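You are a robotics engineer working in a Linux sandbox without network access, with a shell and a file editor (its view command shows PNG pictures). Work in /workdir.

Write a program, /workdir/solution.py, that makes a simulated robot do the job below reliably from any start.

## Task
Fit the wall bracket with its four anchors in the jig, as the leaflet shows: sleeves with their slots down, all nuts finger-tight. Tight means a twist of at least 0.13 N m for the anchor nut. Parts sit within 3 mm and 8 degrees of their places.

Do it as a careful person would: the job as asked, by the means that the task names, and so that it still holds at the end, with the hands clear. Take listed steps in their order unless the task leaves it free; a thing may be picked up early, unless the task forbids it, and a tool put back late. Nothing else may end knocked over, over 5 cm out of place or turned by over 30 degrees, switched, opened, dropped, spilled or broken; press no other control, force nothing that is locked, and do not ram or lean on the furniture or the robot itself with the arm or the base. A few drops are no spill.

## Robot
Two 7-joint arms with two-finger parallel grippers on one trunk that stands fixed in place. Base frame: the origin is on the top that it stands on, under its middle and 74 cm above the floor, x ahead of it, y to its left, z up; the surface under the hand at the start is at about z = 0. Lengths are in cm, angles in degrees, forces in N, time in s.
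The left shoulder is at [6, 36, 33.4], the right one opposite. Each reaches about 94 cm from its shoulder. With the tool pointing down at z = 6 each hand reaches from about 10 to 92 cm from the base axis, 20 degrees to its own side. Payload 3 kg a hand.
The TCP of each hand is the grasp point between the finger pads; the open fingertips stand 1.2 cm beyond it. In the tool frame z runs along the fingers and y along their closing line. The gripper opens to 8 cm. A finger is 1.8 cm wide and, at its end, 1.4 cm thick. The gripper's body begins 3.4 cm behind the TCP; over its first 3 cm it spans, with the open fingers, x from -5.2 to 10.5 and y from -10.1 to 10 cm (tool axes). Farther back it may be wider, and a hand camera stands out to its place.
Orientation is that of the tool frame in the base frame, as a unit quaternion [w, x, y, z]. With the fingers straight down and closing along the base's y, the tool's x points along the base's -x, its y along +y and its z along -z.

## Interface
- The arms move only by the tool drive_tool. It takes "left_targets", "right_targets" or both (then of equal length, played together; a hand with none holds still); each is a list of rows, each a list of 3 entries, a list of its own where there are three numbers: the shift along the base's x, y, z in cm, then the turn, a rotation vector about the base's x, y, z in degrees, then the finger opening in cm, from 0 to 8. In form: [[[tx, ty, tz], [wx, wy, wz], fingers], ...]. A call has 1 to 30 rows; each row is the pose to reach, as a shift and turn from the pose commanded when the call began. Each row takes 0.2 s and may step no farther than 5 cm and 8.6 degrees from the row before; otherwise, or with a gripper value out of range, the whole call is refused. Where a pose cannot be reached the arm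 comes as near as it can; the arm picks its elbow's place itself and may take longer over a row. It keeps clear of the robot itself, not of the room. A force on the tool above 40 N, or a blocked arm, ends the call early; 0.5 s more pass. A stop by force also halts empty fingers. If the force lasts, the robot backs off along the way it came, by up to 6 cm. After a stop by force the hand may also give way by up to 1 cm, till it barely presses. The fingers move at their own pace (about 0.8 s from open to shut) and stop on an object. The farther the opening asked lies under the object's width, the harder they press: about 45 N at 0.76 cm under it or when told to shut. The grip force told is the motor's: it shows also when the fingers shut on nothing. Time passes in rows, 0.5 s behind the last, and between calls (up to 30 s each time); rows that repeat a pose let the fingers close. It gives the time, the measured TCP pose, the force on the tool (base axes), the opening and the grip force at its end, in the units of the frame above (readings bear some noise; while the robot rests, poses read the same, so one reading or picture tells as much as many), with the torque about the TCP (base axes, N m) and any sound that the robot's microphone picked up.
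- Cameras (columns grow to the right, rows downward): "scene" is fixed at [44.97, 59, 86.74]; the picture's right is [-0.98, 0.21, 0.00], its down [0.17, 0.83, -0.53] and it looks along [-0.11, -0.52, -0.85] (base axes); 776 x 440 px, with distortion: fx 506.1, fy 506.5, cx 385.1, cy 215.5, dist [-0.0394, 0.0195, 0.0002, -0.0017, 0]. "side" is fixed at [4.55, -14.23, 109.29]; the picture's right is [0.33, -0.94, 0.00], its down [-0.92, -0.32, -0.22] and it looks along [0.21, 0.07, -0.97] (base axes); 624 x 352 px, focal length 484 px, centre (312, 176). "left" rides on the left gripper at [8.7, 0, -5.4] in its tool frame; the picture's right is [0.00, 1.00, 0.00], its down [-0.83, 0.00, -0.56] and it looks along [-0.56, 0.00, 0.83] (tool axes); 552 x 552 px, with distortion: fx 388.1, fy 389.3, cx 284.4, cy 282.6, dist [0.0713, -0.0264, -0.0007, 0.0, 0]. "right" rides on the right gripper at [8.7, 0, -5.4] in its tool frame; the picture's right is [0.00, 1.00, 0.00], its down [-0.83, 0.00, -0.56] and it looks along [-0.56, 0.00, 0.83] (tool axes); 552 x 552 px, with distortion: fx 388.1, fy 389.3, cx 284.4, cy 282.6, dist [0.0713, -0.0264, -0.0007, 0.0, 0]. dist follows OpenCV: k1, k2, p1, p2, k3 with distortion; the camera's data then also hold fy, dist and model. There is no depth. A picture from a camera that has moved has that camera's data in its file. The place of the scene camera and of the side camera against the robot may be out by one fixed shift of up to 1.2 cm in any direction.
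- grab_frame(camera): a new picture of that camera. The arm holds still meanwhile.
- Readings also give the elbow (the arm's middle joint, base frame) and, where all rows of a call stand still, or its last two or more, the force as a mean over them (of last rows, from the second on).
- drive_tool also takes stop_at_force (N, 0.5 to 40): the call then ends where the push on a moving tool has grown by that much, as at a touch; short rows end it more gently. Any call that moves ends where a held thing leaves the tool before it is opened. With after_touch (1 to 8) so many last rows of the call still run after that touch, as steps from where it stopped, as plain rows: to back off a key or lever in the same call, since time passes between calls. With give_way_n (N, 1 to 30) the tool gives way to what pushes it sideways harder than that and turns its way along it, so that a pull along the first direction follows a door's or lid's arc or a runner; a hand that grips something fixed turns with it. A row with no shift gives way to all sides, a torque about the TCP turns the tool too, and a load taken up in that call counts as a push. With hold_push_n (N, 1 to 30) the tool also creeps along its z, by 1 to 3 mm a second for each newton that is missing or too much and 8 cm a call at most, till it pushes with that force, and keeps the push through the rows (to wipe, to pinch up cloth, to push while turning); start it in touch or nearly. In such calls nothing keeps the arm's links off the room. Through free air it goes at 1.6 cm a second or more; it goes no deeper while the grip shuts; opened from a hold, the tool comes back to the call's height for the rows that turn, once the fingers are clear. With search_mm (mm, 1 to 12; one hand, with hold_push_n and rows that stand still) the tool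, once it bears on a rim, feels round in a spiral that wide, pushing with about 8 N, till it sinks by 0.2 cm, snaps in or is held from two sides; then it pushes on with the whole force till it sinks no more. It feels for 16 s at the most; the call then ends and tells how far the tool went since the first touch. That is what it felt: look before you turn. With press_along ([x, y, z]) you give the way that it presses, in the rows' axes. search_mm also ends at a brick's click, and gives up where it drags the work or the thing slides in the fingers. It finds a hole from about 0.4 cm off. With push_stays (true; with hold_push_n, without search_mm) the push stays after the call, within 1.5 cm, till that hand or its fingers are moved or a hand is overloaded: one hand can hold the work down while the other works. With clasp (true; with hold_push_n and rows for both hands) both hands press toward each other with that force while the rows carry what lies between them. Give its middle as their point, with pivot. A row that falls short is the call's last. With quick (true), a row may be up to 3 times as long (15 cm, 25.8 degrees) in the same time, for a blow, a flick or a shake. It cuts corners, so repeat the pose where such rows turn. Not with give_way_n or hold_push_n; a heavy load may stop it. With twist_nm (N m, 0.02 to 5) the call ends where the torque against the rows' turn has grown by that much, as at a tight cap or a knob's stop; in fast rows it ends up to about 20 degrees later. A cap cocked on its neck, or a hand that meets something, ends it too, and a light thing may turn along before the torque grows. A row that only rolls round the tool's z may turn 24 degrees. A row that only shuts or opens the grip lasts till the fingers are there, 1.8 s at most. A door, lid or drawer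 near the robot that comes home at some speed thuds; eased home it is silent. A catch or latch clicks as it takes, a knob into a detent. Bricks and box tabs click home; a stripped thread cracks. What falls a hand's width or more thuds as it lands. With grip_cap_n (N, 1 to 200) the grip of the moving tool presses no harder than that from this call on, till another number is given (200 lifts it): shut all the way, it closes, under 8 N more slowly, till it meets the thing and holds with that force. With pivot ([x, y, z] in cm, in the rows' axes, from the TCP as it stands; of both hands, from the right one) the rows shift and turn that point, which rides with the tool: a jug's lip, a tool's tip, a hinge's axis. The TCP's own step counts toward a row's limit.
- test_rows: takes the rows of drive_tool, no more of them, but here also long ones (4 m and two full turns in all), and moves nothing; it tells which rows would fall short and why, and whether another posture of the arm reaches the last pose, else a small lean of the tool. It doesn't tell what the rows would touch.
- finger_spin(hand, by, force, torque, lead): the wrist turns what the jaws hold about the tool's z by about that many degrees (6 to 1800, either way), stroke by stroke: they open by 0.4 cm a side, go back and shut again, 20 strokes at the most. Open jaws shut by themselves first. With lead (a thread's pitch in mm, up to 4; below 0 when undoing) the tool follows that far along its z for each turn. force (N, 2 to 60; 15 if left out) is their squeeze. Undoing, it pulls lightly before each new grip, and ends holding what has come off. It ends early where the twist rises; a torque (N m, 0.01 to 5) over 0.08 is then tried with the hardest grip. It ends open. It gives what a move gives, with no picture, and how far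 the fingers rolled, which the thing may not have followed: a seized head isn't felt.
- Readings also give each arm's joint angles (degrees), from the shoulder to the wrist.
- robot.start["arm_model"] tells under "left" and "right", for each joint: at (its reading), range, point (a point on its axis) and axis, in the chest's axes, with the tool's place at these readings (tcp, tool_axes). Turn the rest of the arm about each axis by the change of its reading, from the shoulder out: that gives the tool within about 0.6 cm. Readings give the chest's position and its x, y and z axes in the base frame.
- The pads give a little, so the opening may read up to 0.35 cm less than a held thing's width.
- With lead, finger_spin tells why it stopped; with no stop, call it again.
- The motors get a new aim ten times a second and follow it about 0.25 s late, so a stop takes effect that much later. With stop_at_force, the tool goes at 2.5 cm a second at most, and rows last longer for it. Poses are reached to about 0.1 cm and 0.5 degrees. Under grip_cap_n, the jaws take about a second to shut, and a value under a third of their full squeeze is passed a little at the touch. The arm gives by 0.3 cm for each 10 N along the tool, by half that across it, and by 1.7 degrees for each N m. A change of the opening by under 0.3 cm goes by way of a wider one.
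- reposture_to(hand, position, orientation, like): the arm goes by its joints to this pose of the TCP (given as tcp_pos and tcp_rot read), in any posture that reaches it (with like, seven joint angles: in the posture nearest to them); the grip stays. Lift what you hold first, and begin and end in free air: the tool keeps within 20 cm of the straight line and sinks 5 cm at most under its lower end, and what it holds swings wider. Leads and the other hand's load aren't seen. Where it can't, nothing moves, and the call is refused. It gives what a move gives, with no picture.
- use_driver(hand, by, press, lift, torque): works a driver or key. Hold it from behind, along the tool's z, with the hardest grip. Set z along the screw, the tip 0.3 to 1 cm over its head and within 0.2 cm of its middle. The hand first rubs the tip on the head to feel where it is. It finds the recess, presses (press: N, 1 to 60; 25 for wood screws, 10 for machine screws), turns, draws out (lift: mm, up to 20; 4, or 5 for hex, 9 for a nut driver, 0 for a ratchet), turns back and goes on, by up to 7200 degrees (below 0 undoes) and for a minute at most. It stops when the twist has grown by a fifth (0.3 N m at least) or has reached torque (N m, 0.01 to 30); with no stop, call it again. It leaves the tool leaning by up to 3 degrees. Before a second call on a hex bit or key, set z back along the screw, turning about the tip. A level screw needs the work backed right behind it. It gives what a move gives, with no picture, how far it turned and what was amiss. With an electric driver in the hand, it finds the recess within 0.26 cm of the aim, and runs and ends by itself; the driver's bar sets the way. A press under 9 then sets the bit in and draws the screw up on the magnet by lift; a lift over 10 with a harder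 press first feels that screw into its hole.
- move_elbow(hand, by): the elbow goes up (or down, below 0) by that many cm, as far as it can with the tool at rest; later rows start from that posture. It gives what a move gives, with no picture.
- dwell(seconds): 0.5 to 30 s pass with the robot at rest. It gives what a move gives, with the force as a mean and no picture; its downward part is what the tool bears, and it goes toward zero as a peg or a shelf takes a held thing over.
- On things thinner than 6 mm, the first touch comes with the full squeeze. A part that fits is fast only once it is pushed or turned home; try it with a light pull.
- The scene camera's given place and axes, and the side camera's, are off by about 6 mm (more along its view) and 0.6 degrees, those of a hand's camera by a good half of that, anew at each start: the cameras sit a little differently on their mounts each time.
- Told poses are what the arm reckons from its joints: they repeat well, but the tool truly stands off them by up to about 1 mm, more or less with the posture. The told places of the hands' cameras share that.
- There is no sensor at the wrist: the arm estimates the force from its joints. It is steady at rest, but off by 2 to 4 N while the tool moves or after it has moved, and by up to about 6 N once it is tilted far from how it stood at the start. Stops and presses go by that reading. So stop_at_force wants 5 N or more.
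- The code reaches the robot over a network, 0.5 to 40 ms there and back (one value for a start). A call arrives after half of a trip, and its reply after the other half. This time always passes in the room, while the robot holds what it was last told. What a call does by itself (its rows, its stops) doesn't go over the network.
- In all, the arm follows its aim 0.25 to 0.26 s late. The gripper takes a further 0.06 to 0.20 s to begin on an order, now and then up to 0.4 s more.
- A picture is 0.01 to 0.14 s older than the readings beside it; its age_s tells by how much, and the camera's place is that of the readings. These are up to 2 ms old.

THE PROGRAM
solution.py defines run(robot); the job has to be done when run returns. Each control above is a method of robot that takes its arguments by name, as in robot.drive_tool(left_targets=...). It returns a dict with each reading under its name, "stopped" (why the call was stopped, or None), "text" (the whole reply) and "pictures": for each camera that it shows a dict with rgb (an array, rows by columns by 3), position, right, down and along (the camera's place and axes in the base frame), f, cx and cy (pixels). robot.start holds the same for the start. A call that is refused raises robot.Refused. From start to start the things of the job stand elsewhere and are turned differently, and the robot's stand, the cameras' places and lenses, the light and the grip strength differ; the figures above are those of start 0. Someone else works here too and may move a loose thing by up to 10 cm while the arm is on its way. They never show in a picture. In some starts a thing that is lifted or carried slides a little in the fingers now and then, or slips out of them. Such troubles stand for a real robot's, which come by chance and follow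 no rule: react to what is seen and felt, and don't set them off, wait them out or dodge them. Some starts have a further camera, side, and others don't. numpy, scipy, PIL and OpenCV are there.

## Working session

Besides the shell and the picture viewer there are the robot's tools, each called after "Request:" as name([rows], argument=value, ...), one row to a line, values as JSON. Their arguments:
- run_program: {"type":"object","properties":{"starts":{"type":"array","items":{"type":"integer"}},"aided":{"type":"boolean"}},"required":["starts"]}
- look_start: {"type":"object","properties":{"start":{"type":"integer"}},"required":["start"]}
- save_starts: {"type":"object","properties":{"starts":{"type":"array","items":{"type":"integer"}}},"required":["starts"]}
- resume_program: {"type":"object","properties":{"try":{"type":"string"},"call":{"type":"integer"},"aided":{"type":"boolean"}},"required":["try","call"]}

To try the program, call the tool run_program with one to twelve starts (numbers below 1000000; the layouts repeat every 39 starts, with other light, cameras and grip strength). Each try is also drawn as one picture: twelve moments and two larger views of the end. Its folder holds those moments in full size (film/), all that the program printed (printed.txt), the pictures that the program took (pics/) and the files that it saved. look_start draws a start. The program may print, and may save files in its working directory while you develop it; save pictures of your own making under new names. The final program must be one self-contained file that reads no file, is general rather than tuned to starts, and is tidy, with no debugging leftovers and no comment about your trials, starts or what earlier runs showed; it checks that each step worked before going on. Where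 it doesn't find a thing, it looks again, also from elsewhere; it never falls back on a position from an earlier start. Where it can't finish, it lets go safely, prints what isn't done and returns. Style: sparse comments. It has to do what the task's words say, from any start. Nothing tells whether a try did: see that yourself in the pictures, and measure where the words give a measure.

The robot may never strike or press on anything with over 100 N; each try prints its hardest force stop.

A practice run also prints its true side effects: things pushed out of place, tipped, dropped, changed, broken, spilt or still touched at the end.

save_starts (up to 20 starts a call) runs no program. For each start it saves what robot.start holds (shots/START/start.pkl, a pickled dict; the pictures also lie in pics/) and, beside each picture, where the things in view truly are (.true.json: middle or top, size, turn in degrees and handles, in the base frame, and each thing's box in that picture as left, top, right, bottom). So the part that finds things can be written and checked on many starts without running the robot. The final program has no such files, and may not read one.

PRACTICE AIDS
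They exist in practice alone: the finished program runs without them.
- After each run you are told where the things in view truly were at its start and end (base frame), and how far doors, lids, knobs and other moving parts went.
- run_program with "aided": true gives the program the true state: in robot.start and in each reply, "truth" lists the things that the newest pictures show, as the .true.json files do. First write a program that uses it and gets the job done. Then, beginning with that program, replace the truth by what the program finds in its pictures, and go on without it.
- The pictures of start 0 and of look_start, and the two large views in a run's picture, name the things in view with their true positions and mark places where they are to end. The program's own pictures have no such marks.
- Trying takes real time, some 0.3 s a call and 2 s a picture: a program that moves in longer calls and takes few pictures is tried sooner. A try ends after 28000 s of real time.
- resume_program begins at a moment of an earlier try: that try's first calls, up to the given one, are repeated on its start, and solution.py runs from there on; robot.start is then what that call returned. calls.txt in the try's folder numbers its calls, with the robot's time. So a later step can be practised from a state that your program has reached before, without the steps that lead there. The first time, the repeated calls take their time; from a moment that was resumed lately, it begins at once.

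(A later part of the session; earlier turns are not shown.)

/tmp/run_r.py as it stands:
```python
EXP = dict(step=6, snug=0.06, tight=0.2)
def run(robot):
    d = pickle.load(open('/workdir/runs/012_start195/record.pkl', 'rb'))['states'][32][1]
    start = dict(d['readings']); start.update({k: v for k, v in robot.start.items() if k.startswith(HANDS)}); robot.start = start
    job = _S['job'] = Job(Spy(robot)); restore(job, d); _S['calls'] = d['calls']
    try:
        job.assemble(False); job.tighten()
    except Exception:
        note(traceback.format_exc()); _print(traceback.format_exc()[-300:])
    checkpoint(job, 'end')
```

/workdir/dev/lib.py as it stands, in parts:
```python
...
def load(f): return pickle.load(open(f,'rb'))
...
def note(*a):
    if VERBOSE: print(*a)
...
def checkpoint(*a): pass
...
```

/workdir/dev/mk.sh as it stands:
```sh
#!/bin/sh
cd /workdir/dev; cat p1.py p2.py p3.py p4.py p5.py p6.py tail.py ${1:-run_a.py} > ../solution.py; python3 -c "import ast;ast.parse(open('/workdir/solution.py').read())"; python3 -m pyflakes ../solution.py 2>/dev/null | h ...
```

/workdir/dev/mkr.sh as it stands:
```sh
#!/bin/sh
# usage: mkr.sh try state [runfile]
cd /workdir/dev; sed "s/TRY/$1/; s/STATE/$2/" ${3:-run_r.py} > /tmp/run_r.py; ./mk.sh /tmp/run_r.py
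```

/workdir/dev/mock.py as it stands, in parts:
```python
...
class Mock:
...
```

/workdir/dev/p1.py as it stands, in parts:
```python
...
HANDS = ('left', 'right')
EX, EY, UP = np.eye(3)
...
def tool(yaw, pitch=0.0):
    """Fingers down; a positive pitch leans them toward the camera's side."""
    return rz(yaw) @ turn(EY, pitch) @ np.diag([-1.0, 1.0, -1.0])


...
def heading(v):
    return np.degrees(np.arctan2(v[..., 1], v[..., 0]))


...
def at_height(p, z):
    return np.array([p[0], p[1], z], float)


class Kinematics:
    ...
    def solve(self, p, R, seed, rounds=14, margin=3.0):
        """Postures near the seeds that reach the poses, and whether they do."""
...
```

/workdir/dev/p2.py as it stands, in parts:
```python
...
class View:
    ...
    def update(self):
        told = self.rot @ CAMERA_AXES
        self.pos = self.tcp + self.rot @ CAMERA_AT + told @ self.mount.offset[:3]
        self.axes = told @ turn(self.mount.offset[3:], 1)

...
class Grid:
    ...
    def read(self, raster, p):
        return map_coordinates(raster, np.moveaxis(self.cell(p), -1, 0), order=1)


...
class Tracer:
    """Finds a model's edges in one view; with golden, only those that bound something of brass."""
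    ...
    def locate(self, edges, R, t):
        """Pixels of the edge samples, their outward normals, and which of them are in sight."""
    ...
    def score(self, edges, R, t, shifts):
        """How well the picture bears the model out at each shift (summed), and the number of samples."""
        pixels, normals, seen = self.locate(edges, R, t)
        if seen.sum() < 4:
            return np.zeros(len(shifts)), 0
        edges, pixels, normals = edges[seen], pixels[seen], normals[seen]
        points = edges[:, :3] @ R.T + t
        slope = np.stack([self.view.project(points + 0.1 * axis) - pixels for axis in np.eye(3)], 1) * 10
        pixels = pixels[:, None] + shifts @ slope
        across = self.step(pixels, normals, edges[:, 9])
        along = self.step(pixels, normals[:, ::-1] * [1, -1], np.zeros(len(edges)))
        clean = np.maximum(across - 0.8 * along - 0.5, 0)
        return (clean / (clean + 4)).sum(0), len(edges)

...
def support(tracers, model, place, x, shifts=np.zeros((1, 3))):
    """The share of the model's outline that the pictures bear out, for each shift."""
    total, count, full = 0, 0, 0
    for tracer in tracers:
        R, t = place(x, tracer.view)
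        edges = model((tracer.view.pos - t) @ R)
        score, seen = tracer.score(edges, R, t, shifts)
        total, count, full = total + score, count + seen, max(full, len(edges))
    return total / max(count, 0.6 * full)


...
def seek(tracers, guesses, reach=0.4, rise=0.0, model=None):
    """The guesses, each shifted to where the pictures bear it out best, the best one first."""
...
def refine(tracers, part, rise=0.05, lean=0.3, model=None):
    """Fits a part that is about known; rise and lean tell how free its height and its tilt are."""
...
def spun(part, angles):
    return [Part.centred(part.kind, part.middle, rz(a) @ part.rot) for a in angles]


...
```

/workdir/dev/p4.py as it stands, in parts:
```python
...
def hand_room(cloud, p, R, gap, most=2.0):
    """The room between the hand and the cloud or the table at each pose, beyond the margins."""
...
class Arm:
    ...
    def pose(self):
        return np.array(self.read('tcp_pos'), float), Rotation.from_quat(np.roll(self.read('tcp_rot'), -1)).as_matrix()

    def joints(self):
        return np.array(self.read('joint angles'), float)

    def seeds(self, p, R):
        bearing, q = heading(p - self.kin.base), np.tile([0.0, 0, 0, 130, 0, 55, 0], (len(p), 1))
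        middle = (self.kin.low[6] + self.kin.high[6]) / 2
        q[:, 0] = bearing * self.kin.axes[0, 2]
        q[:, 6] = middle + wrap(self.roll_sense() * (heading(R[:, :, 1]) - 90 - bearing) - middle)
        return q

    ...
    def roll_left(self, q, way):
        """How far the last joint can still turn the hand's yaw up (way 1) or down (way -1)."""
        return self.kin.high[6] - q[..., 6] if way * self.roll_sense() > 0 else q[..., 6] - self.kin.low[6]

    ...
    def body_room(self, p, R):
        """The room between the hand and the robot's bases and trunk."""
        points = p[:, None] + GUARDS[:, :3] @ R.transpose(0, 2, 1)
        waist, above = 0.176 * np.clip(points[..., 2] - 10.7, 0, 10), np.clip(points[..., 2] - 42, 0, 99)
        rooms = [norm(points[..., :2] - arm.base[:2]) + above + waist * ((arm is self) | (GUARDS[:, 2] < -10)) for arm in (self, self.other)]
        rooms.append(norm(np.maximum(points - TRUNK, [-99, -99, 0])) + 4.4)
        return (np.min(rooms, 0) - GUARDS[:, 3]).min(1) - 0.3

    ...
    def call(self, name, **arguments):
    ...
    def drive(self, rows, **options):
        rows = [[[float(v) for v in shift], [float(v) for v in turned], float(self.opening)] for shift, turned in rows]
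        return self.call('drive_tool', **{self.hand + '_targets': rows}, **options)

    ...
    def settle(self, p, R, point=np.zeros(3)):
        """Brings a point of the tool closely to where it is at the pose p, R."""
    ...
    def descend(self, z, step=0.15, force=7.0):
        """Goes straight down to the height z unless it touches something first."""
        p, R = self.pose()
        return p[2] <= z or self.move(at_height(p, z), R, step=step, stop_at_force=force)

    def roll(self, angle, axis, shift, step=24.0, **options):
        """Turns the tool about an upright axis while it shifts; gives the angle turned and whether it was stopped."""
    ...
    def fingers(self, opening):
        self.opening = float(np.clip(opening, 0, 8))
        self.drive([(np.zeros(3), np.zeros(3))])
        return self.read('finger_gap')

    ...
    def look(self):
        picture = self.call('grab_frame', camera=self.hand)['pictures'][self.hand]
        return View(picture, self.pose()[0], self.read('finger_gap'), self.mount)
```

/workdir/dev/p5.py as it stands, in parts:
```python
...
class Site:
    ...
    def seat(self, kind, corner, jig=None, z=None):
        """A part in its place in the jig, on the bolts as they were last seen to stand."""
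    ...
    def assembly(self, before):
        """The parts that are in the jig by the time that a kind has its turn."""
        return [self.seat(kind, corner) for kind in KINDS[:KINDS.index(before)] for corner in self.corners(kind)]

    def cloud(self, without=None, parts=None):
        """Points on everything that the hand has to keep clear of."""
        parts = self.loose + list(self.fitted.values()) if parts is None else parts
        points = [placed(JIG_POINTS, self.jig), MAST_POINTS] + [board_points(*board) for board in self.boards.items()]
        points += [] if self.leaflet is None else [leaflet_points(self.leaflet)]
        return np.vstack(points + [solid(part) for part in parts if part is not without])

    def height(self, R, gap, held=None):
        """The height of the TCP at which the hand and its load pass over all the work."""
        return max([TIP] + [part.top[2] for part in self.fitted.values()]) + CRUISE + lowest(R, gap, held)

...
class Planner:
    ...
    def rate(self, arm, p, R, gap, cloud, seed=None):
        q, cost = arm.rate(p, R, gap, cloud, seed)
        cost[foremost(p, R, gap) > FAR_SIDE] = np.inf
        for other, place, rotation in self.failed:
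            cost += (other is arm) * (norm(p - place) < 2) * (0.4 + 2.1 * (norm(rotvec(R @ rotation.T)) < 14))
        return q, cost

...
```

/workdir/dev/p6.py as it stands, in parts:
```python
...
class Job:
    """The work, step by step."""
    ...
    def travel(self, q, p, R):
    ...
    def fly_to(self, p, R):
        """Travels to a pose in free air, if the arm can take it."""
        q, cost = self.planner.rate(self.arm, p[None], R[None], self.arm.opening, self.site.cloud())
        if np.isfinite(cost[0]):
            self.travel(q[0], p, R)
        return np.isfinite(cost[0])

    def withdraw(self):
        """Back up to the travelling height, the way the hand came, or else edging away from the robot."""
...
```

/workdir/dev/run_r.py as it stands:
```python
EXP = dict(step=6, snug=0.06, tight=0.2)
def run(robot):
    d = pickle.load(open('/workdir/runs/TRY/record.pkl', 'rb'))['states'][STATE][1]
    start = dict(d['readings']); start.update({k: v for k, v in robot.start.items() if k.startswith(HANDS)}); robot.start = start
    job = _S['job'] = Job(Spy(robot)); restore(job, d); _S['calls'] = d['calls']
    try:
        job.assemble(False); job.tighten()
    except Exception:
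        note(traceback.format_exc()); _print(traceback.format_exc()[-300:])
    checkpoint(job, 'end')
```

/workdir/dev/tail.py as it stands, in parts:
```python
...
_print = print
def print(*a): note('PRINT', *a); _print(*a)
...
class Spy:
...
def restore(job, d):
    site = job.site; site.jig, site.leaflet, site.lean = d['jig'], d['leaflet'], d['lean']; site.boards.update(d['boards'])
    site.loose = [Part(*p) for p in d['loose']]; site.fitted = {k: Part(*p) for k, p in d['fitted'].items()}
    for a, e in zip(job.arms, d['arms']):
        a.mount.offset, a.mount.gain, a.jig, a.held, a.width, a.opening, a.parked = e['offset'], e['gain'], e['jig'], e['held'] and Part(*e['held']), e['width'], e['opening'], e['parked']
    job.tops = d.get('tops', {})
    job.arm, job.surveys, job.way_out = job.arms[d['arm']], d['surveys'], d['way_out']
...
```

```bash
cd /workdir/runs; grep -an "stopped\|\['" 016_start216/log.txt | sed 's/.*#/#/' | cut -c1-220 | sed 's/^#[0-9]* [0-9]*s //' | sed 's/[0-9.]\+/N/g' | sort | uniq -c | sort -rn | head -20; grep -an "40 N\|overload" 016_start216/log.txt | cut -c1-330 | head
```

```text
    423 ['head pan, tilt: [-N, N]']
    157 ['head pan, tilt: [-N, N]', 'stops so far: N, the hardest at N N']
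      6 ['head pan, tilt: [-N, N]', 'stops so far: N, the hardest at N N', 'stopped in row N (right hand): the torque grew by the amount asked; the commanded pose is now the measured one']
      4 ['head pan, tilt: [-N, N]', "stopped in row N (right hand): the force on the tool changed by as much as was asked; the commanded pose now lies on the row's line, as far along as "]
      3 ['head pan, tilt: [-N, N]', "stopped in row N (left hand): the force on the tool changed by as much as was asked; the commanded pose now lies on the row's line, as far along as th"]
      2 ['head pan, tilt: [-N, N]', 'stopped in row N (left hand): the torque grew by the amount asked; the commanded pose is now the measured one']
      1 ['head pan, tilt: [-N, N]', 'stops so far: N, the hardest at N N', 'stopped in row N (left hand): the torque grew by the amount asked; the commanded pose is now the measured one']
      1 ['head pan, tilt: [-N, N]', 'stops so far: N, the hardest at N N', 'stopped in row N (left hand): the force on the tool passed its limit at N N (the readings are from after the stop); the commanded pose
      1 ['head pan, tilt: [-N, N]', 'stops so far: N, the hardest at N N', "stopped in row N (right hand): the force on the tool changed by as much as was asked; the commanded pose now lies on the row's line, a
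      1 ['head pan, tilt: [-N, N]', 'stops so far: N, the hardest at N N', "stopped in row N (right hand): the force on the tool changed by as much as was asked; the commanded pose now lies on the row's line, 
      1 ['head pan, tilt: [-N, N]', 'stops so far: N, the hardest at N N', "stopped in row N (left hand): the force on the tool changed by as much as was asked; the commanded pose now lies on the row's line, as 
      1 ['head pan, tilt: [-N, N]', 'stops so far: N, the hardest at N N', "stopped in row N (left hand): the force on the tool changed by as much as was asked; the commanded pose now lies on the row's line, as
      1 ['head pan, tilt: [-N, N]', "stopped in row N (right hand): the force on the tool changed by as much as was asked; the commanded pose now lies on the row's line, as far along as t"]
      1 ['head pan, tilt: [-N, N]', "stopped in row N (left hand): the force on the tool changed by as much as was asked; the commanded pose now lies on the row's line, as far along as t"]
900:  call left drive_tool 796.8 [16.79  0.78  1.26] 1.92 [2.8, -0.7, -1.4] [ 71.2  20.5   0.8 158.   -3.4   1.5 -68.3] #566 964s ['head pan, tilt: [-20.5, 65.3]', 'stops so far: 1, the hardest at 40 N', 'stopped in row 1 (left hand): the force on the tool passed its limit at 40 N (the readings are from after the stop); the comm
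901:  call left drive_tool 798.9 [16.76  0.78 17.2 ] 1.84 [2.9, 1.0, -0.8] [ 67.2 -13.6   6.3 161.4   3.2  32.1 -72.9] #567 965s ['head pan, tilt: [-20.5, 65.3]', 'stops so far: 1, the hardest at 40 N']
906:  call left drive_tool 800.0 [16.79  0.79 20.91] 1.84 [2.1, 0.2, -0.9] [ 67.3 -19.6   6.1 159.9   3.5  39.6 -73.2] #569 968s ['head pan, tilt: [-20.5, 65.3]', 'stops so far: 1, the hardest at 40 N']
907:  call left reposture_to 802.1 [ 32.01 -19.99  20.86] 1.84 [1.1, 0.8, -1.5] [ 64.4  20.4   1.2 109.7  -3.4  51.5 -52.2] #570 970s ['head pan, tilt: [-20.5, 65.3]', 'stops so far: 1, the hardest at 40 N']
908:  call left drive_tool 803.1 [ 31.96 -20.07  17.49] 1.84 [2.4, 1.4, -2.0] [ 64.2  23.4   1.5 110.5  -3.8  47.5 -51.8] #571 970s ['head pan, tilt: [-20.5, 65.3]', 'stops so far: 1, the hardest at 40 N']
909:  call left drive_tool 804.4 [ 31.99 -20.07   3.41] 1.84 [0.1, -0.1, -3.7] [ 63.6  39.3   1.8 108.9  -6.   33.7 -49.8] #572 972s ['head pan, tilt: [-20.5, 65.3]', 'stops so far: 1, the hardest at 40 N']
910:  call left drive_tool 807.1 [ 32.07 -20.02   1.51] 1.84 [3.4, 2.0, 0.0] [ 63.5  41.7   1.7 108.   -6.4  32.2 -49.7] #573 974s ['head pan, tilt: [-20.5, 65.3]', 'stops so far: 1, the hardest at 40 N', "stopped in row 10 (left hand): the force on the tool changed by as much as was asked; the commanded pose now lies on the row
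911:  call left drive_tool 808.2 [ 32.07 -20.02   1.51] 2.73 [3.0, 1.5, -0.4] [ 63.5  41.7   1.7 108.   -6.4  32.2 -49.7] #574 974s ['head pan, tilt: [-20.5, 65.3]', 'stops so far: 1, the hardest at 40 N']
912:  call left drive_tool 810.4 [ 32.12 -20.08  17.01] 2.73 [2.8, 1.1, -0.8] [ 61.3  24.2   4.5 110.2  -5.5  47.5 -50.8] #575 975s ['head pan, tilt: [-20.5, 65.3]', 'stops so far: 1, the hardest at 40 N']
916:  call left drive_tool 813.0 [ 32.09 -19.89  17.05] 3.24 [2.7, -0.9, -2.3] [ 69.5  23.1  -4.7 112.4   2.5  44.3   3.8] #576 977s ['head pan, tilt: [-20.5, 65.3]', 'stops so far: 1, the hardest at 40 N']
```

```bash
cd /workdir/runs; sed -n '886,902p' 016_start216/log.txt | sed "s/'head pan[^]]*\]',\?//; s/  */ /g" | cut -c1-260; grep -a "spin\|spun\|twist\|roll" 007_start39/log.txt | cut -c1-420 | head -12
```

```text
pick left <nut [16.72 0.78 0.26] y8 t11 s0.84> yaw -142 pitch 0 cost 0.4 [ 73.08 -13.53 0.01 161.44 0.01 32.09 -69.31]
 call left drive_tool 786.7 [35.27 -7.13 20.45] 3.24 [1.2, -0.8, -2.2] [ 44.1 6.9 11.4 130. 0.3 45.8 41. ] #557 956s []
 call left reposture_to 790.0 [16.72 0.74 20.4 ] 3.24 [3.1, 0.9, -1.1] [ 71.2 -18.7 2.1 160.2 1. 38.6 -70.1] #558 958s []
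 call left drive_tool 791.0 [16.71 0.86 17.24] 3.24 [0.9, 0.0, -0.7] [ 70.9 -13.7 2.3 161.6 0.9 32.2 -70. ] #559 959s []
 test every row is in reach
 TRUTH bracket [31.9, -2.1, 11.1] y90 t0 nut [16.9, 0.8, 0.5] y-171 t0
 call left grab_frame None [16.71 0.86 17.24] 3.24 [0.9, 0.0, -0.7] [ 70.9 -13.7 2.3 161.6 0.9 32.2 -70. ] #561 960s 
 seen <nut [16.71 0.76 0.22] y6 t11 s0.78> [-0.01 -0.02 -0.04]
 call left drive_tool 792.6 [16.67 0.75 4.29] 3.24 [1.9, -1.5, -1.2] [ 70.5 13.6 2. 159.9 -2.1 6.4 -69.6] #562 961s []
 TRUTH bracket [31.9, -2.1, 11.1] y90 t0 nut [16.9, 0.8, 0.5] y-171 t0
 call left grab_frame None [16.67 0.75 4.29] 3.24 [1.9, -1.5, -1.2] [ 70.5 13.6 2. 159.9 -2.1 6.4 -69.6] #563 962s 
 seen <nut [16.74 0.79 0.32] y6 t8 s0.70> [0.03 0.01 0.06]
 call left drive_tool 794.4 [16.79 0.75 1.7 ] 3.24 [1.8, 0.8, -0.8] [ 72. 19.4 0.3 158.1 -3.4 2.8 -68. ] #564 963s []
 call left drive_tool 796.0 [16.78 0.79 1.26] 3.24 [2.0, -0.1, 1.0] [ 71.2 20.5 0.9 158. -3.3 1.4 -68.3] #565 963s []
 call left drive_tool 796.8 [16.79 0.78 1.26] 1.92 [2.8, -0.7, -1.4] [ 71.2 20.5 0.8 158. -3.4 1.5 -68.3] #566 964s [ 'stops so far: 1, the hardest at 40 N', 'stopped in row 1 (left hand): the force on the tool passed its limit at 40 N (the readings are from a
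 call left drive_tool 798.9 [16.76 0.78 17.2 ] 1.84 [2.9, 1.0, -0.8] [ 67.2 -13.6 6.3 161.4 3.2 32.1 -72.9] #567 965s [ 'stops so far: 1, the hardest at 40 N']
 TRUTH bracket [31.9, -2.1, 11.1] y90 t0 nut [16.8, 0.8, 16.2] y-174 t0
   >> finger_spin ['fingers rolled: 360.0', 'strokes: 4']
spin 267.3 [28.78 -7.2  11.58] 2.96 [0.7, -0.5, -0.5] [0.09, -0.11, 0.02] [-19.2, -8.3, 75.9, 161.2, 21.8, 22.7, -4.2] 28.065213441848755
snap 6 right _spun dt 1.6
   >> finger_spin ['fingers rolled: 720.0', 'strokes: 6']
spin 317.6 [28.77 -7.21 11.18] 2.96 [0.5, -0.2, -0.6] [-0.09, -0.19, 0.15] [-4.9, -3.3, 58.5, 161.8, 7.8, 20.5, 6.3] 68.0674409866333
snap 7 right _spun dt 1.7
   >> finger_spin ['fingers rolled: 1030.0', 'strokes: 7']
spin 383.2 [28.68 -7.2  10.99] 2.96 [-0.2, -0.7, -1.3] [-0.02, -0.23, 0.02] [-29.7, -12.6, 89.0, 160.3, 33.5, 24.0, 118.1] 93.27650904655457
snap 8 right _spun dt 1.6
   >> finger_spin ['fingers rolled: 42.0', 'strokes: 4', 'stopped: it turns too hard, or the strokes slip, at about 0.38 N m']
spin 428.9 [28.62 -7.23 10.86] 5.0 [0.5, -0.8, -2.8] [0.07, -0.07, 0.02] [0.1, -2.1, 52.9, 162.1, 4.1, 19.6, -59.4] 44.330662965774536
snap 9 right _spun dt 1.5
```

```bash
cd /workdir/dev && python3 - <<'E'
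s=open('p2.py').read()
s=s.replace("""        pixels, normals, seen = self.locate(edges, R, t)
        if seen.sum() < 4:
            return np.zeros(len(shifts)), 0
""","""        if len(edges) < 4:
            return np.zeros(len(shifts)), 0
        pixels, normals, seen = self.locate(edges, R, t)
        if seen.sum() < 4:
            return np.zeros(len(shifts)), 0
""")
s=s.replace("return total / max(count, 0.6 * full)","return total / max(count, 0.6 * full, 1)")
open('p2.py','w').write(s)
E
cat > run_x.py <<'E'
def rd(arm,tag):
    r=arm.call('dwell',seconds=0.5)
    note('RD',tag,'yaw %.3f'%heading(arm.pose()[1][:,1]),'j7',arm.joints()[6],'gap',arm.read('finger_gap'),'F',arm.read('grasp_force'),'T',arm.read('wrist_torque'),arm.read('ft_force'),arm.pose()[0])
def go(job,corner):
    arm=job.arm; axis,(p,R)=job.tops[corner]
    p=at_height(job.site.seat('nut',corner,arm.jig).pos,10.85)
    part=refine(tr:=[Tracer(arm.look())],seek(tr,spun(job.site.seat('nut',corner,arm.jig),range(0,60,10)),0.25)[0],0.1,0.5) if job.fly_to(at_height(p,19),tool(60)) else None
    note('NUT',corner,part)
    R=np.array([tool(part.yaw+30+a) for a in range(0,360,60)])
    q,cost=job.planner.rate(arm,np.tile(p,(6,1)),R,2.9,job.site.cloud())
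    k=np.argmin(cost+9*(arm.roll_left(q,-1)<200))
    arm.opening=2.9
    job.travel(q[k],at_height(p,job.site.height(R[k],2.9)),R[k])
    arm.settle(p+1.3*UP,R[k]); arm.descend(p[2],0.3)
def shut(arm,F):
    arm.opening=0.0; arm.drive([(np.zeros(3),np.zeros(3))],grip_cap_n=F)
def run(robot):
    d = pickle.load(open('/workdir/runs/TRY/record.pkl', 'rb'))['states'][STATE][1]
    start = dict(d['readings']); start.update({k: v for k, v in robot.start.items() if k.startswith(HANDS)}); robot.start = start
    job = _S['job'] = Job(Spy(robot)); restore(job, d); _S['calls'] = d['calls']
    try:
        arm=job.arm
        for corner,F in ((0,4),(3,3),(1,6),(2,4)):
            go(job,corner); rd(arm,'open')
            for n in range(8):
                shut(arm,F); rd(arm,'shut %g'%F)
                arm.roll(-150,arm.pose()[0],np.zeros(3),10); rd(arm,'rolled'); gap=arm.read('finger_gap'); arm.look()
                arm.fingers(2.8); rd(arm,'open')
                if gap>1.95: break
                arm.roll(120+60*(n%2),arm.pose()[0],np.zeros(3))
            job.withdraw()
        for corner,F in ((0,8),(3,12),(1,16),(2,24),(0,24),(3,45)):
            go(job,corner); rd(arm,'open')
            shut(arm,F); rd(arm,'shut %g'%F)
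            for n in range(30):
                arm.roll(-4,arm.pose()[0],np.zeros(3),2); rd(arm,'step %d'%n)
                if n%3==2: arm.look()
                if arm.read('finger_gap')>1.98: break
            arm.look(); arm.fingers(2.8); rd(arm,'open'); arm.look()
            job.withdraw()
    except Exception:
        note(traceback.format_exc()); _print(traceback.format_exc()[-300:])
    checkpoint(job, 'end')
E
./mkr.sh 016_start216 39 run_x.py; grep -n "^71[01] " ../runs/016_start216/calls.txt
```

```text
710:710 1019.8 s grab_frame
711:711 1021.1 s drive_tool
```

Request:
resume_program(try="016_start216", call=710, aided=true)

```text
start 216: the program ran to its end; ended at 1398 s after 302 calls; force stops 1, the hardest at 40 N; side effects: none; picture: runs/017_start216/film.png
truly, at the start (base frame, cm): wall bracket middle [41.7, -33.8, 2.3], turned 117.0 degrees; anchor bolt middle [19.7, 25.3, 5.9], turned -115.0 degrees; slotted sleeve middle [27.5, 5.7, 4.2], turned -56.0 degrees; anchor washer middle [22.9, -16.1, 2.1], turned -74.0 degrees; anchor bolt middle [17.3, 20.9, 5.9], turned -98.0 degrees; slotted sleeve middle [30.9, -5.3, 4.2], turned 114.0 degrees; anchor washer middle [24.3, -20.9, 2.1], turned -74.0 degrees; anchor bolt middle [14.8, 16.6, 5.9], turned -131.0 degrees; slotted sleeve middle [41.3, 15.2, 3.0], turned 26.0 degrees; anchor washer middle [25.7, -25.7, 2.1], turned -74.0 degrees; anchor bolt middle [12.4, 12.2, 5.9], turned -86.0 degrees; slotted sleeve middle [46.5, 9.0, 3.0], turned 87.0 degrees; anchor washer middle [27.1, -30.5, 2.1], turned -74.0 degrees; anchor nut middle [47.8, -2.9, 0.5], turned -138.0 degrees; anchor nut middle [16.9, 0.8, 0.5], turned -171.0 degrees; anchor nut middle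 [34.4, -1.0, 1.7], turned -121.0 degrees
truly, at the end (base frame, cm): wall bracket middle [32.0, -2.1, 11.1], turned 89.0 degrees; anchor bolt middle [28.8, -7.2, 5.9], turned -157.0 degrees; slotted sleeve middle [35.2, -7.3, 5.8], turned -139.0 degrees; anchor washer middle [28.8, 3.2, 9.3], turned -54.0 degrees; anchor bolt middle [35.2, 3.2, 5.9], turned -157.0 degrees; slotted sleeve middle [28.8, -7.2, 5.8], turned 25.0 degrees; anchor washer middle [35.2, 3.2, 9.3], turned -17.0 degrees; anchor bolt middle [35.2, -7.2, 5.9], turned -156.0 degrees; slotted sleeve middle [35.2, 3.2, 5.8], turned -21.0 degrees; anchor washer middle [35.2, -7.2, 9.3], turned -74.0 degrees; anchor bolt middle [28.8, 3.2, 5.9], turned -157.0 degrees; slotted sleeve middle [28.8, 3.2, 5.8], turned 83.0 degrees; anchor washer middle [28.8, -7.2, 9.3], turned -54.0 degrees; anchor nut middle [35.2, -7.2, 10.0], turned -82.0 degrees; anchor nut middle [28.8, 3.2, 10.0], turned -28.0 degrees; anchor nut middle [35.2, 3.2, 10.0], turned 31.0 degrees
```

```bash
cd /workdir/runs; grep -a "^RD\|^NUT\|TRUTH\|Error" 017_start216/log.txt | sed 's/  */ /g; s/sleeve [^]]*] y[-0-9]* t[0-9]*//; s/TRUTH//; s/\[[0-9.]*, [-0-9.]*, \([0-9.]*\)\] y/\1 y/g; s/^RD //; s/ \[[-0-9. ]*\]$//' | cut -c1-130
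```

```text
  bracket 11.1 y90 t0 bolt 5.9 y-154 t0 washer 9.3 y-16 t0  nut 10.0 y160 t0
NUT 0 <nut [35.17 3.17 9.95] y40 t0 s0.72>
open yaw -80.245 j7 -131.1 gap 2.94 F 0.0 T [0.04, 0.2, 0.05] [0.4, -0.4, 0.6]
shut 4 yaw -80.245 j7 -131.1 gap 1.89 F 6.7 T [0.04, 0.2, 0.1] [0.9, -0.9, 0.9]
rolled yaw 129.731 j7 10.1 gap 2.16 F 4.3 T [0.04, -0.09, 0.04] [-0.3, 0.1, 1.0]
  bracket 11.1 y90 t0 bolt 5.9 y-157 t0 washer 9.3 y-16 t0  nut 10.0 y40 t0
open yaw 129.731 j7 10.1 gap 2.78 F 0.1 T [0.08, -0.11, 0.07] [-0.4, 0.0, 0.8]
  bracket 11.1 y90 t0 bolt 5.9 y-157 t0  washer 9.3 y-52 t0
NUT 3 <nut [28.77 -7.19 9.98] y30 t0 s0.72>
open yaw -29.998 j7 -188.3 gap 2.89 F 0.0 T [-0.06, 0.03, -0.06] [-0.2, 0.2, -0.8]
shut 3 yaw -30.155 j7 -188.6 gap 1.89 F 3.8 T [-0.05, 0.0, 0.12] [-0.3, 0.7, -1.9]
rolled yaw 180.000 j7 -38.4 gap 1.89 F 4.3 T [-0.19, 0.15, 0.22] [-1.3, 1.4, 0.0]
  bracket 11.1 y90 t0 bolt 5.9 y-157 t1  washer 9.4 y-51 t0
open yaw 180.000 j7 -38.4 gap 2.78 F 0.2 T [-0.11, 0.09, 0.26] [-0.2, 1.1, 0.1]
shut 3 yaw -59.982 j7 -159.2 gap 1.89 F 4.0 T [0.1, -0.15, 0.19] [0.3, 1.3, 0.2]
rolled yaw 149.589 j7 -8.3 gap 1.89 F 4.4 T [-0.16, 0.13, 0.15] [-2.8, -0.2, -0.8]
  bracket 11.1 y90 t0 bolt 5.9 y-157 t1  washer 9.4 y-52 t0
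open yaw 149.589 j7 -8.8 gap 2.81 F 0.0 T [-0.17, 0.04, 0.11] [1.1, 0.6, -0.6]
shut 3 yaw -29.998 j7 -189.5 gap 1.92 F 2.9 T [-0.03, 0.24, 0.09] [-0.4, 0.2, -1.6]
rolled yaw -128.899 j7 -89.8 gap 1.97 F 3.6 T [0.13, 0.03, 0.07] [-0.3, -0.5, -0.9]
  bracket 11.1 y90 t0 bolt 5.9 y-156 t0  washer 9.3 y-52 t0
open yaw -128.791 j7 -89.8 gap 2.75 F 0.1 T [0.06, -0.07, 0.18] [-0.7, 0.4, 0.2]
  bracket 11.1 y90 t0  bolt 5.9 y-155 t0 washer 9.3 y-73 t0 nut 10.1 y-165 t0
NUT 1 <nut [35.09 -7.22 9.96] y16 t0 s0.70>
open yaw -104.477 j7 -121.9 gap 2.94 F 0.1 T [-0.23, 0.2, -0.06] [0.9, 1.4, -1.5]
shut 6 yaw -104.477 j7 -121.9 gap 1.89 F 6.5 T [-0.16, 0.18, -0.03] [1.1, 1.4, -1.2]
rolled yaw 105.742 j7 28.4 gap 1.89 F 6.8 T [0.03, 0.08, -0.08] [1.0, -0.7, -2.7]
  bracket 11.1 y90 t0  bolt 5.9 y-155 t0 washer 9.4 y-73 t0 nut 10.1 y46 t0
open yaw 105.629 j7 28.2 gap 2.73 F 0.0 T [0.11, -0.02, 0.04] [2.1, -3.4, -1.2]
shut 6 yaw -134.411 j7 -91.6 gap 1.89 F 5.0 T [-0.2, -0.03, 0.04] [0.6, 0.0, 0.1]
rolled yaw 75.750 j7 59.2 gap 2.16 F 4.4 T [-0.01, 0.17, 0.06] [0.6, -0.2, -1.3]
  bracket 11.1 y90 t0  bolt 5.9 y-154 t0 washer 9.3 y-73 t0 nut 10.0 y-71 t0
open yaw 75.750 j7 59.2 gap 2.78 F 0.0 T [-0.12, 0.07, 0.12] [-0.2, 0.3, -1.1]
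  bracket 11.1 y90 t0 washer 9.3 y-52 t0 bolt 5.9 y-154 t0  nut 10.1 y-139 t0
NUT 2 <nut [28.78 3.22 9.98] y41 t0 s0.67>
open yaw -19.284 j7 -191.3 gap 2.86 F 0.1 T [-0.05, 0.05, -0.02] [0.8, -0.1, 0.7]
shut 4 yaw -19.284 j7 -191.3 gap 1.89 F 4.5 T [-0.16, 0.12, -0.06] [1.1, 0.3, 0.4]
rolled yaw -169.128 j7 -45.6 gap 1.89 F 4.4 T [-0.15, 0.04, 0.05] [1.6, 2.9, -0.8]
  bracket 11.1 y90 t0 washer 9.4 y-52 t0 bolt 5.9 y-155 t1  nut 10.0 y71 t1
open yaw -169.128 j7 -45.6 gap 2.78 F 0.2 T [-0.17, 0.05, 0.03] [1.0, 0.9, -1.0]
shut 4 yaw -49.612 j7 -160.4 gap 1.89 F 4.1 T [-0.09, 0.03, -0.03] [0.0, 0.5, -0.6]
rolled yaw 172.296 j7 -27.9 gap 1.92 F 3.7 T [-0.06, 0.02, -0.02] [0.1, -0.1, -0.5]
  bracket 11.1 y90 t0 washer 9.3 y-52 t0 bolt 5.9 y-155 t0  nut 10.0 y-9 t0
open yaw 172.296 j7 -27.9 gap 2.81 F 0.1 T [-0.05, -0.02, 0.06] [0.2, -0.2, -1.0]
shut 4 yaw -7.542 j7 -201.3 gap 1.92 F 4.5 T [0.05, 0.07, 0.05] [0.5, 0.3, -0.7]
rolled yaw -73.789 j7 -137.3 gap 1.92 F 4.7 T [-0.1, -0.04, 0.15] [1.4, 4.1, -1.4]
  bracket 11.1 y90 t0 washer 9.3 y-52 t0 bolt 5.9 y-155 t0  nut 10.0 y-16 t0
open yaw -73.448 j7 -137.6 gap 2.81 F 0.1 T [-0.15, 0.29, 0.1] [0.4, 1.4, -1.0]
shut 4 yaw 46.206 j7 -208.5 gap 1.92 F 4.2 T [0.09, 0.09, 0.04] [3.1, -0.5, -0.7]
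rolled yaw -9.332 j7 -154.9 gap 1.97 F 4.0 T [0.03, 0.02, -0.03] [0.4, 0.0, -0.7]
  bracket 11.1 y90 t0 washer 9.3 y-52 t0 bolt 5.9 y-155 t0  nut 10.0 y-15 t0
open yaw -9.332 j7 -154.9 gap 2.78 F 0.1 T [0.07, 0.04, 0.05] [0.2, -0.1, -0.5]
  bracket 11.1 y90 t0 bolt 5.9 y-157 t0 washer 9.3 y-16 t0  nut 10.0 y40 t0
NUT 0 <nut [35.15 3.19 9.94] y40 t0 s0.66>
open yaw -80.130 j7 -126.3 gap 2.89 F 0.1 T [0.12, -0.09, 0.14] [1.5, 0.6, 0.7]
shut 8 yaw -80.130 j7 -126.3 gap 1.89 F 8.6 T [0.09, -0.13, 0.27] [0.6, 0.2, 0.6]
step 0 yaw -84.041 j7 -122.6 gap 1.92 F 10.4 T [-0.12, 0.2, 0.03] [1.4, -0.2, -1.0]
step 1 yaw -88.052 j7 -118.7 gap 2.0 F 8.9 T [-0.13, 0.15, 0.14] [1.2, 0.6, 0.6]
  bracket 11.1 y90 t0 bolt 5.9 y-157 t0 washer 9.3 y-16 t0  nut 10.0 y40 t0
open yaw -88.052 j7 -118.7 gap 2.81 F 0.1 T [-0.08, 0.15, 0.11] [1.6, 0.3, 0.0]
  bracket 11.1 y90 t0 bolt 5.9 y-157 t0 washer 9.3 y-16 t0  nut 10.0 y40 t0
  bracket 11.1 y90 t0 bolt 5.9 y-156 t0  washer 9.3 y-52 t0
NUT 3 <nut [28.73 -7.28 9.9 ] y48 t0 s0.58>
open yaw -72.055 j7 -146.3 gap 2.89 F 0.1 T [-0.12, 0.04, 0.18] [0.7, 0.8, -0.5]
shut 12 yaw -72.055 j7 -146.3 gap 1.89 F 7.2 T [0.02, 0.1, 0.15] [0.1, 2.1, -0.1]
step 0 yaw -75.750 j7 -142.5 gap 1.92 F 8.9 T [0.04, 0.2, 0.27] [2.0, 0.0, 0.0]
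step 1 yaw -79.902 j7 -138.3 gap 1.97 F 10.7 T [-0.1, 0.06, 0.25] [1.6, -0.4, -0.3]
step 2 yaw -83.812 j7 -134.4 gap 2.0 F 12.5 T [-0.06, -0.09, 0.13] [1.4, -0.3, 0.3]
  bracket 11.1 y90 t0 bolt 5.9 y-157 t0  washer 9.3 y-52 t0
  bracket 11.1 y90 t0 bolt 5.9 y-157 t0  washer 9.3 y-52 t0
open yaw -83.812 j7 -134.4 gap 2.81 F 0.1 T [-0.04, 0.04, 0.06] [1.3, 0.2, -0.2]
  bracket 11.1 y90 t0 bolt 5.9 y-157 t0  washer 9.3 y-52 t0
  bracket 11.1 y90 t0  bolt 5.9 y-154 t0 washer 9.3 y-73 t0 nut 10.0 y-71 t0
NUT 1 <nut [35.17 -7.25 9.91] y50 t0 s0.60>
open yaw -130.603 j7 -94.7 gap 2.81 F 0.0 T [-0.23, 0.18, 0.25] [0.7, 1.0, -0.4]
shut 16 yaw -130.603 j7 -94.7 gap 1.86 F 15.8 T [-0.09, 0.14, 0.2] [0.5, 1.2, 0.1]
step 0 yaw -134.517 j7 -90.8 gap 1.86 F 16.1 T [-0.12, -0.1, 0.21] [0.0, 1.4, -0.3]
step 1 yaw -138.158 j7 -87.0 gap 1.86 F 16.2 T [-0.29, 0.07, 0.15] [0.0, 1.1, -0.9]
step 2 yaw -142.464 j7 -82.8 gap 1.89 F 16.6 T [0.0, 0.1, 0.25] [0.0, 1.1, 0.1]
  bracket 11.1 y90 t0  bolt 5.9 y-155 t0 washer 9.3 y-73 t0 nut 10.0 y-80 t0
step 3 yaw -146.051 j7 -79.0 gap 1.92 F 18.3 T [0.0, 0.02, 0.35] [0.1, 1.0, -0.4]
step 4 yaw -150.257 j7 -74.8 gap 1.97 F 17.6 T [-0.29, 0.12, 0.23] [0.7, 1.1, -0.2]
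step 5 yaw -154.424 j7 -70.7 gap 2.02 F 16.5 T [0.12, 0.14, 0.23] [0.8, -0.8, -0.6]
  bracket 11.1 y90 t0  bolt 5.9 y-156 t0 washer 9.3 y-74 t0 nut 10.0 y-82 t0
  bracket 11.1 y90 t0  bolt 5.9 y-156 t0 washer 9.3 y-74 t0 nut 10.0 y-82 t0
open yaw -154.424 j7 -70.8 gap 2.83 F 0.0 T [0.1, -0.01, 0.13] [0.4, -1.3, -0.4]
  bracket 11.1 y90 t0  bolt 5.9 y-156 t0 washer 9.3 y-74 t0 nut 10.0 y-82 t0
  bracket 11.1 y90 t0 washer 9.3 y-52 t0 bolt 5.9 y-155 t0  nut 10.0 y-15 t0
NUT 2 <nut [28.74 3.15 9.97] y45 t0 s0.64>
open yaw -14.954 j7 -194.0 gap 2.83 F 0.0 T [-0.07, 0.04, 0.11] [0.3, -0.1, 0.2]
shut 24 yaw -14.954 j7 -194.0 gap 1.86 F 24.0 T [-0.01, 0.02, 0.11] [0.3, 0.0, 0.4]
step 0 yaw -18.871 j7 -190.2 gap 1.86 F 23.9 T [0.03, -0.03, 0.38] [-0.2, -0.3, -0.1]
step 1 yaw -22.842 j7 -186.5 gap 1.86 F 23.5 T [0.05, 0.02, 0.35] [-0.1, 0.1, -0.5]
step 2 yaw -26.500 j7 -182.8 gap 1.86 F 24.4 T [0.04, -0.06, 0.28] [0.1, -0.5, -0.7]
  bracket 11.1 y90 t0 washer 9.3 y-53 t0 bolt 5.9 y-156 t0  nut 10.0 y-25 t0
step 3 yaw -30.667 j7 -178.7 gap 1.89 F 25.8 T [0.11, 0.05, 0.29] [1.3, -0.5, -0.2]
step 4 yaw -34.563 j7 -175.1 gap 1.94 F 27.1 T [-0.03, 0.21, 0.25] [2.1, -0.6, -0.5]
step 5 yaw -38.561 j7 -171.3 gap 2.0 F 26.1 T [0.0, -0.05, 0.35] [1.2, -0.2, 0.2]
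  bracket 11.1 y89 t0 washer 9.3 y-53 t0 bolt 5.9 y-157 t0  nut 10.0 y-28 t0
  bracket 11.1 y89 t0 washer 9.3 y-53 t0 bolt 5.9 y-157 t0  nut 10.0 y-28 t0
open yaw -39.073 j7 -170.8 gap 2.78 F 0.1 T [0.08, -0.14, 0.15] [1.0, -0.4, 0.6]
  bracket 11.1 y90 t0 washer 9.3 y-53 t0 bolt 5.9 y-157 t0  nut 10.0 y-28 t0
  bracket 11.1 y90 t0 bolt 5.9 y-157 t0 washer 9.3 y-16 t0  nut 10.0 y40 t0
NUT 0 <nut [35.14 3.15 9.93] y41 t0 s0.60>
open yaw -79.559 j7 -134.0 gap 2.89 F 0.1 T [-0.03, 0.07, 0.08] [-0.3, 0.1, 0.4]
shut 24 yaw -79.559 j7 -133.9 gap 1.86 F 23.0 T [0.03, -0.09, 0.19] [0.4, 2.9, 0.5]
step 0 yaw -83.233 j7 -130.5 gap 1.86 F 23.2 T [0.04, 0.15, 0.17] [0.7, 0.0, 0.5]
step 1 yaw -87.021 j7 -126.9 gap 1.86 F 23.5 T [-0.05, 0.19, 0.33] [1.6, 0.1, 0.0]
step 2 yaw -90.917 j7 -123.2 gap 1.86 F 23.9 T [-0.15, 0.03, 0.36] [0.8, 0.9, -0.1]
  bracket 11.1 y89 t0 bolt 5.9 y-157 t0 washer 9.3 y-16 t0  nut 10.0 y32 t0
step 3 yaw -94.929 j7 -119.4 gap 1.92 F 26.5 T [-0.19, 0.06, 0.28] [0.3, -0.2, 1.3]
step 4 yaw -98.947 j7 -115.7 gap 1.97 F 24.5 T [-0.03, -0.03, 0.2] [0.4, 0.9, -0.7]
step 5 yaw -103.098 j7 -111.8 gap 2.02 F 26.3 T [-0.06, -0.01, 0.26] [0.1, -0.4, 0.5]
  bracket 11.1 y89 t0 bolt 5.9 y-158 t0 washer 9.3 y-17 t0  nut 10.0 y30 t0
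  bracket 11.1 y89 t0 bolt 5.9 y-158 t0 washer 9.3 y-17 t0  nut 10.0 y30 t0
open yaw -103.098 j7 -111.7 gap 2.81 F 0.0 T [-0.03, 0.19, 0.17] [1.8, 2.1, -1.7]
  bracket 11.1 y89 t0 bolt 5.9 y-157 t0 washer 9.3 y-17 t0  nut 10.0 y30 t0
  bracket 11.1 y89 t0 bolt 5.9 y-157 t0  washer 9.3 y-52 t0
NUT 3 <nut [28.78 -7.25 9.87] y46 t0 s0.62>
open yaw -74.015 j7 -144.9 gap 2.81 F 0.0 T [0.05, 0.04, 0.16] [0.8, -0.2, 0.8]
shut 45 yaw -73.901 j7 -144.9 gap 1.84 F 40.8 T [0.08, -0.17, 0.22] [-0.2, 2.5, 0.4]
step 0 yaw -77.825 j7 -140.7 gap 1.84 F 41.2 T [0.04, 0.01, 0.19] [0.8, -0.6, 0.2]
step 1 yaw -81.853 j7 -136.5 gap 1.84 F 40.6 T [0.0, 0.06, 0.27] [0.8, -0.8, 0.5]
step 2 yaw -85.643 j7 -132.4 gap 1.84 F 41.0 T [-0.01, 0.13, 0.36] [1.9, -0.4, -0.4]
  bracket 11.1 y89 t0 bolt 5.9 y-157 t0  washer 9.3 y-53 t0
step 3 yaw -89.656 j7 -128.0 gap 1.84 F 40.7 T [-0.07, 0.02, 0.42] [0.4, 0.4, -0.3]
step 4 yaw -93.437 j7 -124.0 gap 1.84 F 41.2 T [-0.33, 0.0, 0.44] [0.5, -0.8, 2.9]
step 5 yaw -97.453 j7 -120.6 gap 1.89 F 40.8 T [-0.13, 0.05, 0.45] [-1.9, -1.4, 2.6]
  bracket 11.1 y89 t0 bolt 5.9 y-158 t0  washer 9.3 y-53 t0
step 6 yaw -101.250 j7 -116.7 gap 1.92 F 41.3 T [-0.16, 0.12, 0.51] [1.2, 0.8, -1.3]
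step 7 yaw -105.628 j7 -112.3 gap 1.97 F 41.3 T [0.02, -0.11, 0.32] [-0.2, 0.1, -0.6]
step 8 yaw -109.452 j7 -108.3 gap 2.02 F 40.9 T [0.01, -0.1, 0.58] [0.2, -0.2, -1.1]
  bracket 11.1 y89 t0 bolt 5.9 y-158 t0  washer 9.3 y-54 t0
  bracket 11.1 y89 t0 bolt 5.9 y-158 t0  washer 9.3 y-54 t0
open yaw -109.922 j7 -108.1 gap 2.81 F 0.1 T [0.12, 0.07, 0.33] [-0.3, -0.6, -1.0]
  bracket 11.1 y90 t0 bolt 5.9 y-157 t0  washer 9.3 y-54 t0
```

```bash
cd /workdir/runs; grep -a "stopped\|sound\|heard" 017_start216/log.txt | sed "s/'head pan[^]]*\]',\?//; s/'stops so far[^']*',//; s/  */ /g" | cut -c1-330; grep -a "^RD" -A1 017_start216/log.txt | grep -a "call" | awk '{print $4}' | head -14 | tr '\n' ' '
```

```text
 call right drive_tool 1090.5 [28.89 -7.3 10.86] 1.97 [0.0, -0.6, -0.5] [ 40.8 -1.3 10.8 162.2 0.2 18.9 -89.9] #758 1074s [ 'stopped in row 12 (right hand): the held thing left the tool; the commanded pose is now the measured one']
 call right drive_tool 1168.9 [28.76 3.1 10.82] 1.89 [0.1, 0.0, -1.0] [ 78.9 9.8 -17.9 146.7 7.4 23.9 -27.9] #811 1182s [ 'stopped in row 16 (right hand): the held thing left the tool; the commanded pose is now the measured one']
 call right drive_tool 1178.9 [28.79 3.17 10.84] 1.92 [0.9, 2.7, -1.0] [ 61.6 9.4 -1.7 146.5 1.2 24.2 -137.4] #819 1195s [ 'stopped in row 8 (right hand): the held thing left the tool; the commanded pose is now the measured one']
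 call right drive_tool 1189.3 [28.77 3.13 10.85] 1.97 [0.8, -0.9, -0.7] [ -23.4 50.6 77.7 140.4 -69.7 53.7 -155. ] #827 1209s [ 'stopped in row 7 (right hand): the held thing left the tool; the commanded pose is now the measured one']
1039.5 1044.3 1049.4 1064.0 1068.7 1073.5 1079.6 1085.0 1090.5 1095.5 1110.7 1116.2 1121.7 1128.5 
```

```bash
cd /workdir/runs; for r in '741,790' '1057,1100'; do sed -n "${r}p" 016_start216/log.txt | grep -a "call.*drive" | sed "s/#.*//; s/  */ /g; s/ call //; s/drive_tool //; s/\[[^]]*,[^]]*\]//" | awk 'NR%2==1'; echo; done; grep -ah "^RD shut 45\|grasp" 017_start216/log.txt | head -2; cd ../dev; cat > t_roll.py <<'E'
from mock import *
D=load('sites.pkl'); m=Mock(); job=m.job=Job(m)
for k,d in sorted(D.items()):
    site=job.site; site.jig,site.leaflet=d['jig'],d['leaflet']; site.boards=dict(d['boards']); site.loose=[]
    site.fitted={i:p for i,p in enumerate(site.assembly('nut'))}
    out=[]
    for a in job.arms:
        row=[]
        for c in range(4):
            p=at_height(site.seat('nut',c).pos,10.85); R=np.array([tool(y) for y in range(0,360,15)]); P=np.tile(p,(len(R),1))
            q,ok=a.kin.solve(P,R,a.seeds(P,R),24)
            row.append('%.1f/%.1f/%d'%(a.body_room(P,R).min(),hand_room(site.cloud(),P,R,2.65).min(),q[ok,3].max()))
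        out.append(' '.join(row))
    print(k,site.jig[[0,1,3]].round(0),' | '.join(out))
E
python3 t_roll.py
```

```text
left 612.8 [35.25 3.07 11.86] 1.84  [ 50.9 6.3 -2.4 148.7 -1.4 25.5 99.7] 
left 617.5 [35.29 3.11 11.71] 2.62  [ 17.3 7.7 29.7 148.2 -9. 26.3 -185.3] 
left 621.3 [35.19 3.01 11.63] 1.84  [ 40.8 6.6 7.3 149.2 -4. 23.9 51.6] 
left 625.2 [35.14 2.99 11.53] 2.62  [ 16. 8.2 31. 148.3 -11.1 25.7 -193.9] 
left 629.5 [35.27 3.05 11.7 ] 1.84  [ 45.1 6.5 3.2 149. -2.8 24.5 100.1] 
left 633.9 [35.33 3.06 11.52] 2.62  [ 16.7 8.2 30.1 148.1 -10. 26. -185. ] 
left 637.8 [35.27 3.07 11.5 ] 1.84  [ 40.8 6.7 7.3 149.3 -4.1 23.6 50.9] 
left 641.6 [35.16 3.02 11.42] 2.62  [ 15.2 8.4 31.6 148.3 -10.8 25.7 -194.2] 
left 645.9 [35.23 3.06 11.41] 1.84  [ 45.8 7. 2.5 148.8 -2.7 24.4 100.2] 
left 650.3 [35.26 3.06 11.25] 2.62  [ 14.5 8.9 32.1 148.1 -11.8 25.7 -183.7] 
left 654.1 [35.26 3.04 11.28] 1.84  [ 40.6 7.1 7.4 149.3 -3.8 23.1 50.8] 
left 658.5 [35.28 3.02 11.15] 2.62  [ 14.1 9.2 32.4 147.9 -12.1 25.8 -193.4] 
left 662.8 [35.22 3.09 11.12] 1.84  [ 46.7 7.4 1.6 148.9 -2.1 23.7 99.8] 
left 666.9 [35.21 3.06 11.03] 2.62  [ 21.6 8.6 25.3 148.3 -7.5 24.9 -126.5] 
left 670.2 [35.2 3.09 11.05] 1.84  [ 42.2 7.4 5.9 149.3 -3.7 22.8 51.6] 
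left 677.5 [35.22 3.09 11.01] 2.62  [ 27. 8. 20.1 149.2 -5.1 22.9 -60.3] 
left 680.3 [35.28 2.98 10.96] 1.84  [ 46. 7.7 2.3 149. -2.9 22.8 58.8] 

right 959.7 [28.81 -7.19 11.66] 2.62  [ 32.5 -3. 19.8 162. -0.7 21.2 110.2] 
right 964.1 [28.83 -7.16 11.79] 1.84  [ 46.5 -3. 5.3 161.6 0. 22.3 -191. ] 
right 966.1 [28.82 -7.15 11.77] 2.62  [ 44.9 -2.9 7. 161.5 0.7 22.4 -167.1] 
right 970.3 [28.77 -7.17 11.65] 1.84  [ 27.5 -3.1 25. 162. 0.3 21.1 109.9] 
right 974.6 [28.8 -7.23 11.64] 2.62  [ 42.1 -2.8 9.8 161.7 0.4 22. -191.1] 
right 978.8 [28.79 -7.21 11.5 ] 1.84  [ 25.6 -2.9 26.9 162.2 1.3 20.4 98.7] 
right 982.5 [28.84 -7.23 11.45] 2.62  [ 37.4 -2.3 14.5 161.6 3.3 21.5 -143.7] 
right 986.8 [28.81 -7.21 11.42] 1.84  [ 24.2 -2.6 28.2 161.9 0.9 20.8 112.2] 
right 991.3 [28.75 -7.19 11.37] 2.62  [ 37.7 -2.2 14.3 161.7 0. 21.2 -187.9] 
right 995.8 [28.76 -7.23 11.24] 1.84  [ 23.9 -2.3 28.4 162.2 0.6 19.9 102.1] 
right 1000.5 [28.77 -7.14 11.28] 2.62  [ 36.1 -1.9 16. 161.6 0.3 21.2 -198. ] 
right 1002.6 [28.81 -7.15 11.25] 1.84  [ 34.9 -1.9 17.1 161.5 2.1 21.2 -164.9] 
right 1004.5 [28.82 -7.15 11.25] 1.84  [ 34.9 -1.8 17.1 161.5 2.2 21.2 -164.7] 
right 1009.0 [28.78 -7.19 11.09] 2.62  [ 23.4 -1.8 28.8 161.8 -0.2 20.2 111.4] 
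right 1013.3 [28.81 -7.17 11.05] 1.84  [ 33.7 -1.5 18.2 161.4 0.7 21. -189.9] 

RD shut 45 yaw -73.901 j7 -144.9 gap 1.84 F 40.8 T [0.08, -0.17, 0.22] [-0.2, 2.5, 0.4] [28.88 -7.19 10.8 ]
0 [32. -2.  0.] 21.0/-0.2/149 21.3/-0.2/133 15.0/-0.2/156 15.6/-0.2/139 | 21.0/-0.2/139 21.6/-0.2/154 15.0/-0.2/146 15.6/-0.2/162
1 [32.  8.  0.] 18.0/-0.2/161 21.1/-0.2/148 13.2/-0.2/169 15.0/-0.2/155 | 17.5/-0.2/122 21.1/-0.2/140 12.6/-0.2/129 15.0/-0.2/147
2 [32. -2.  0.] 21.1/-0.2/149 21.4/-0.2/133 15.1/-0.2/156 15.7/-0.2/139 | 21.1/-0.2/139 21.7/-0.2/154 15.1/-0.2/146 15.7/-0.2/162Traceback (most recent call last):
  File "/workdir/dev/t_roll.py", line 12, in <module>
    row.append('%.1f/%.1f/%d'%(a.body_room(P,R).min(),hand_room(site.cloud(),P,R,2.65).min(),q[ok,3].max()))
                                                                                             ~~~~~~~~~~~^^
    return umr_maximum(a, axis, None, out, keepdims, initial, where)
ValueError: zero-size array to reduction operation maximum which has no identity
```

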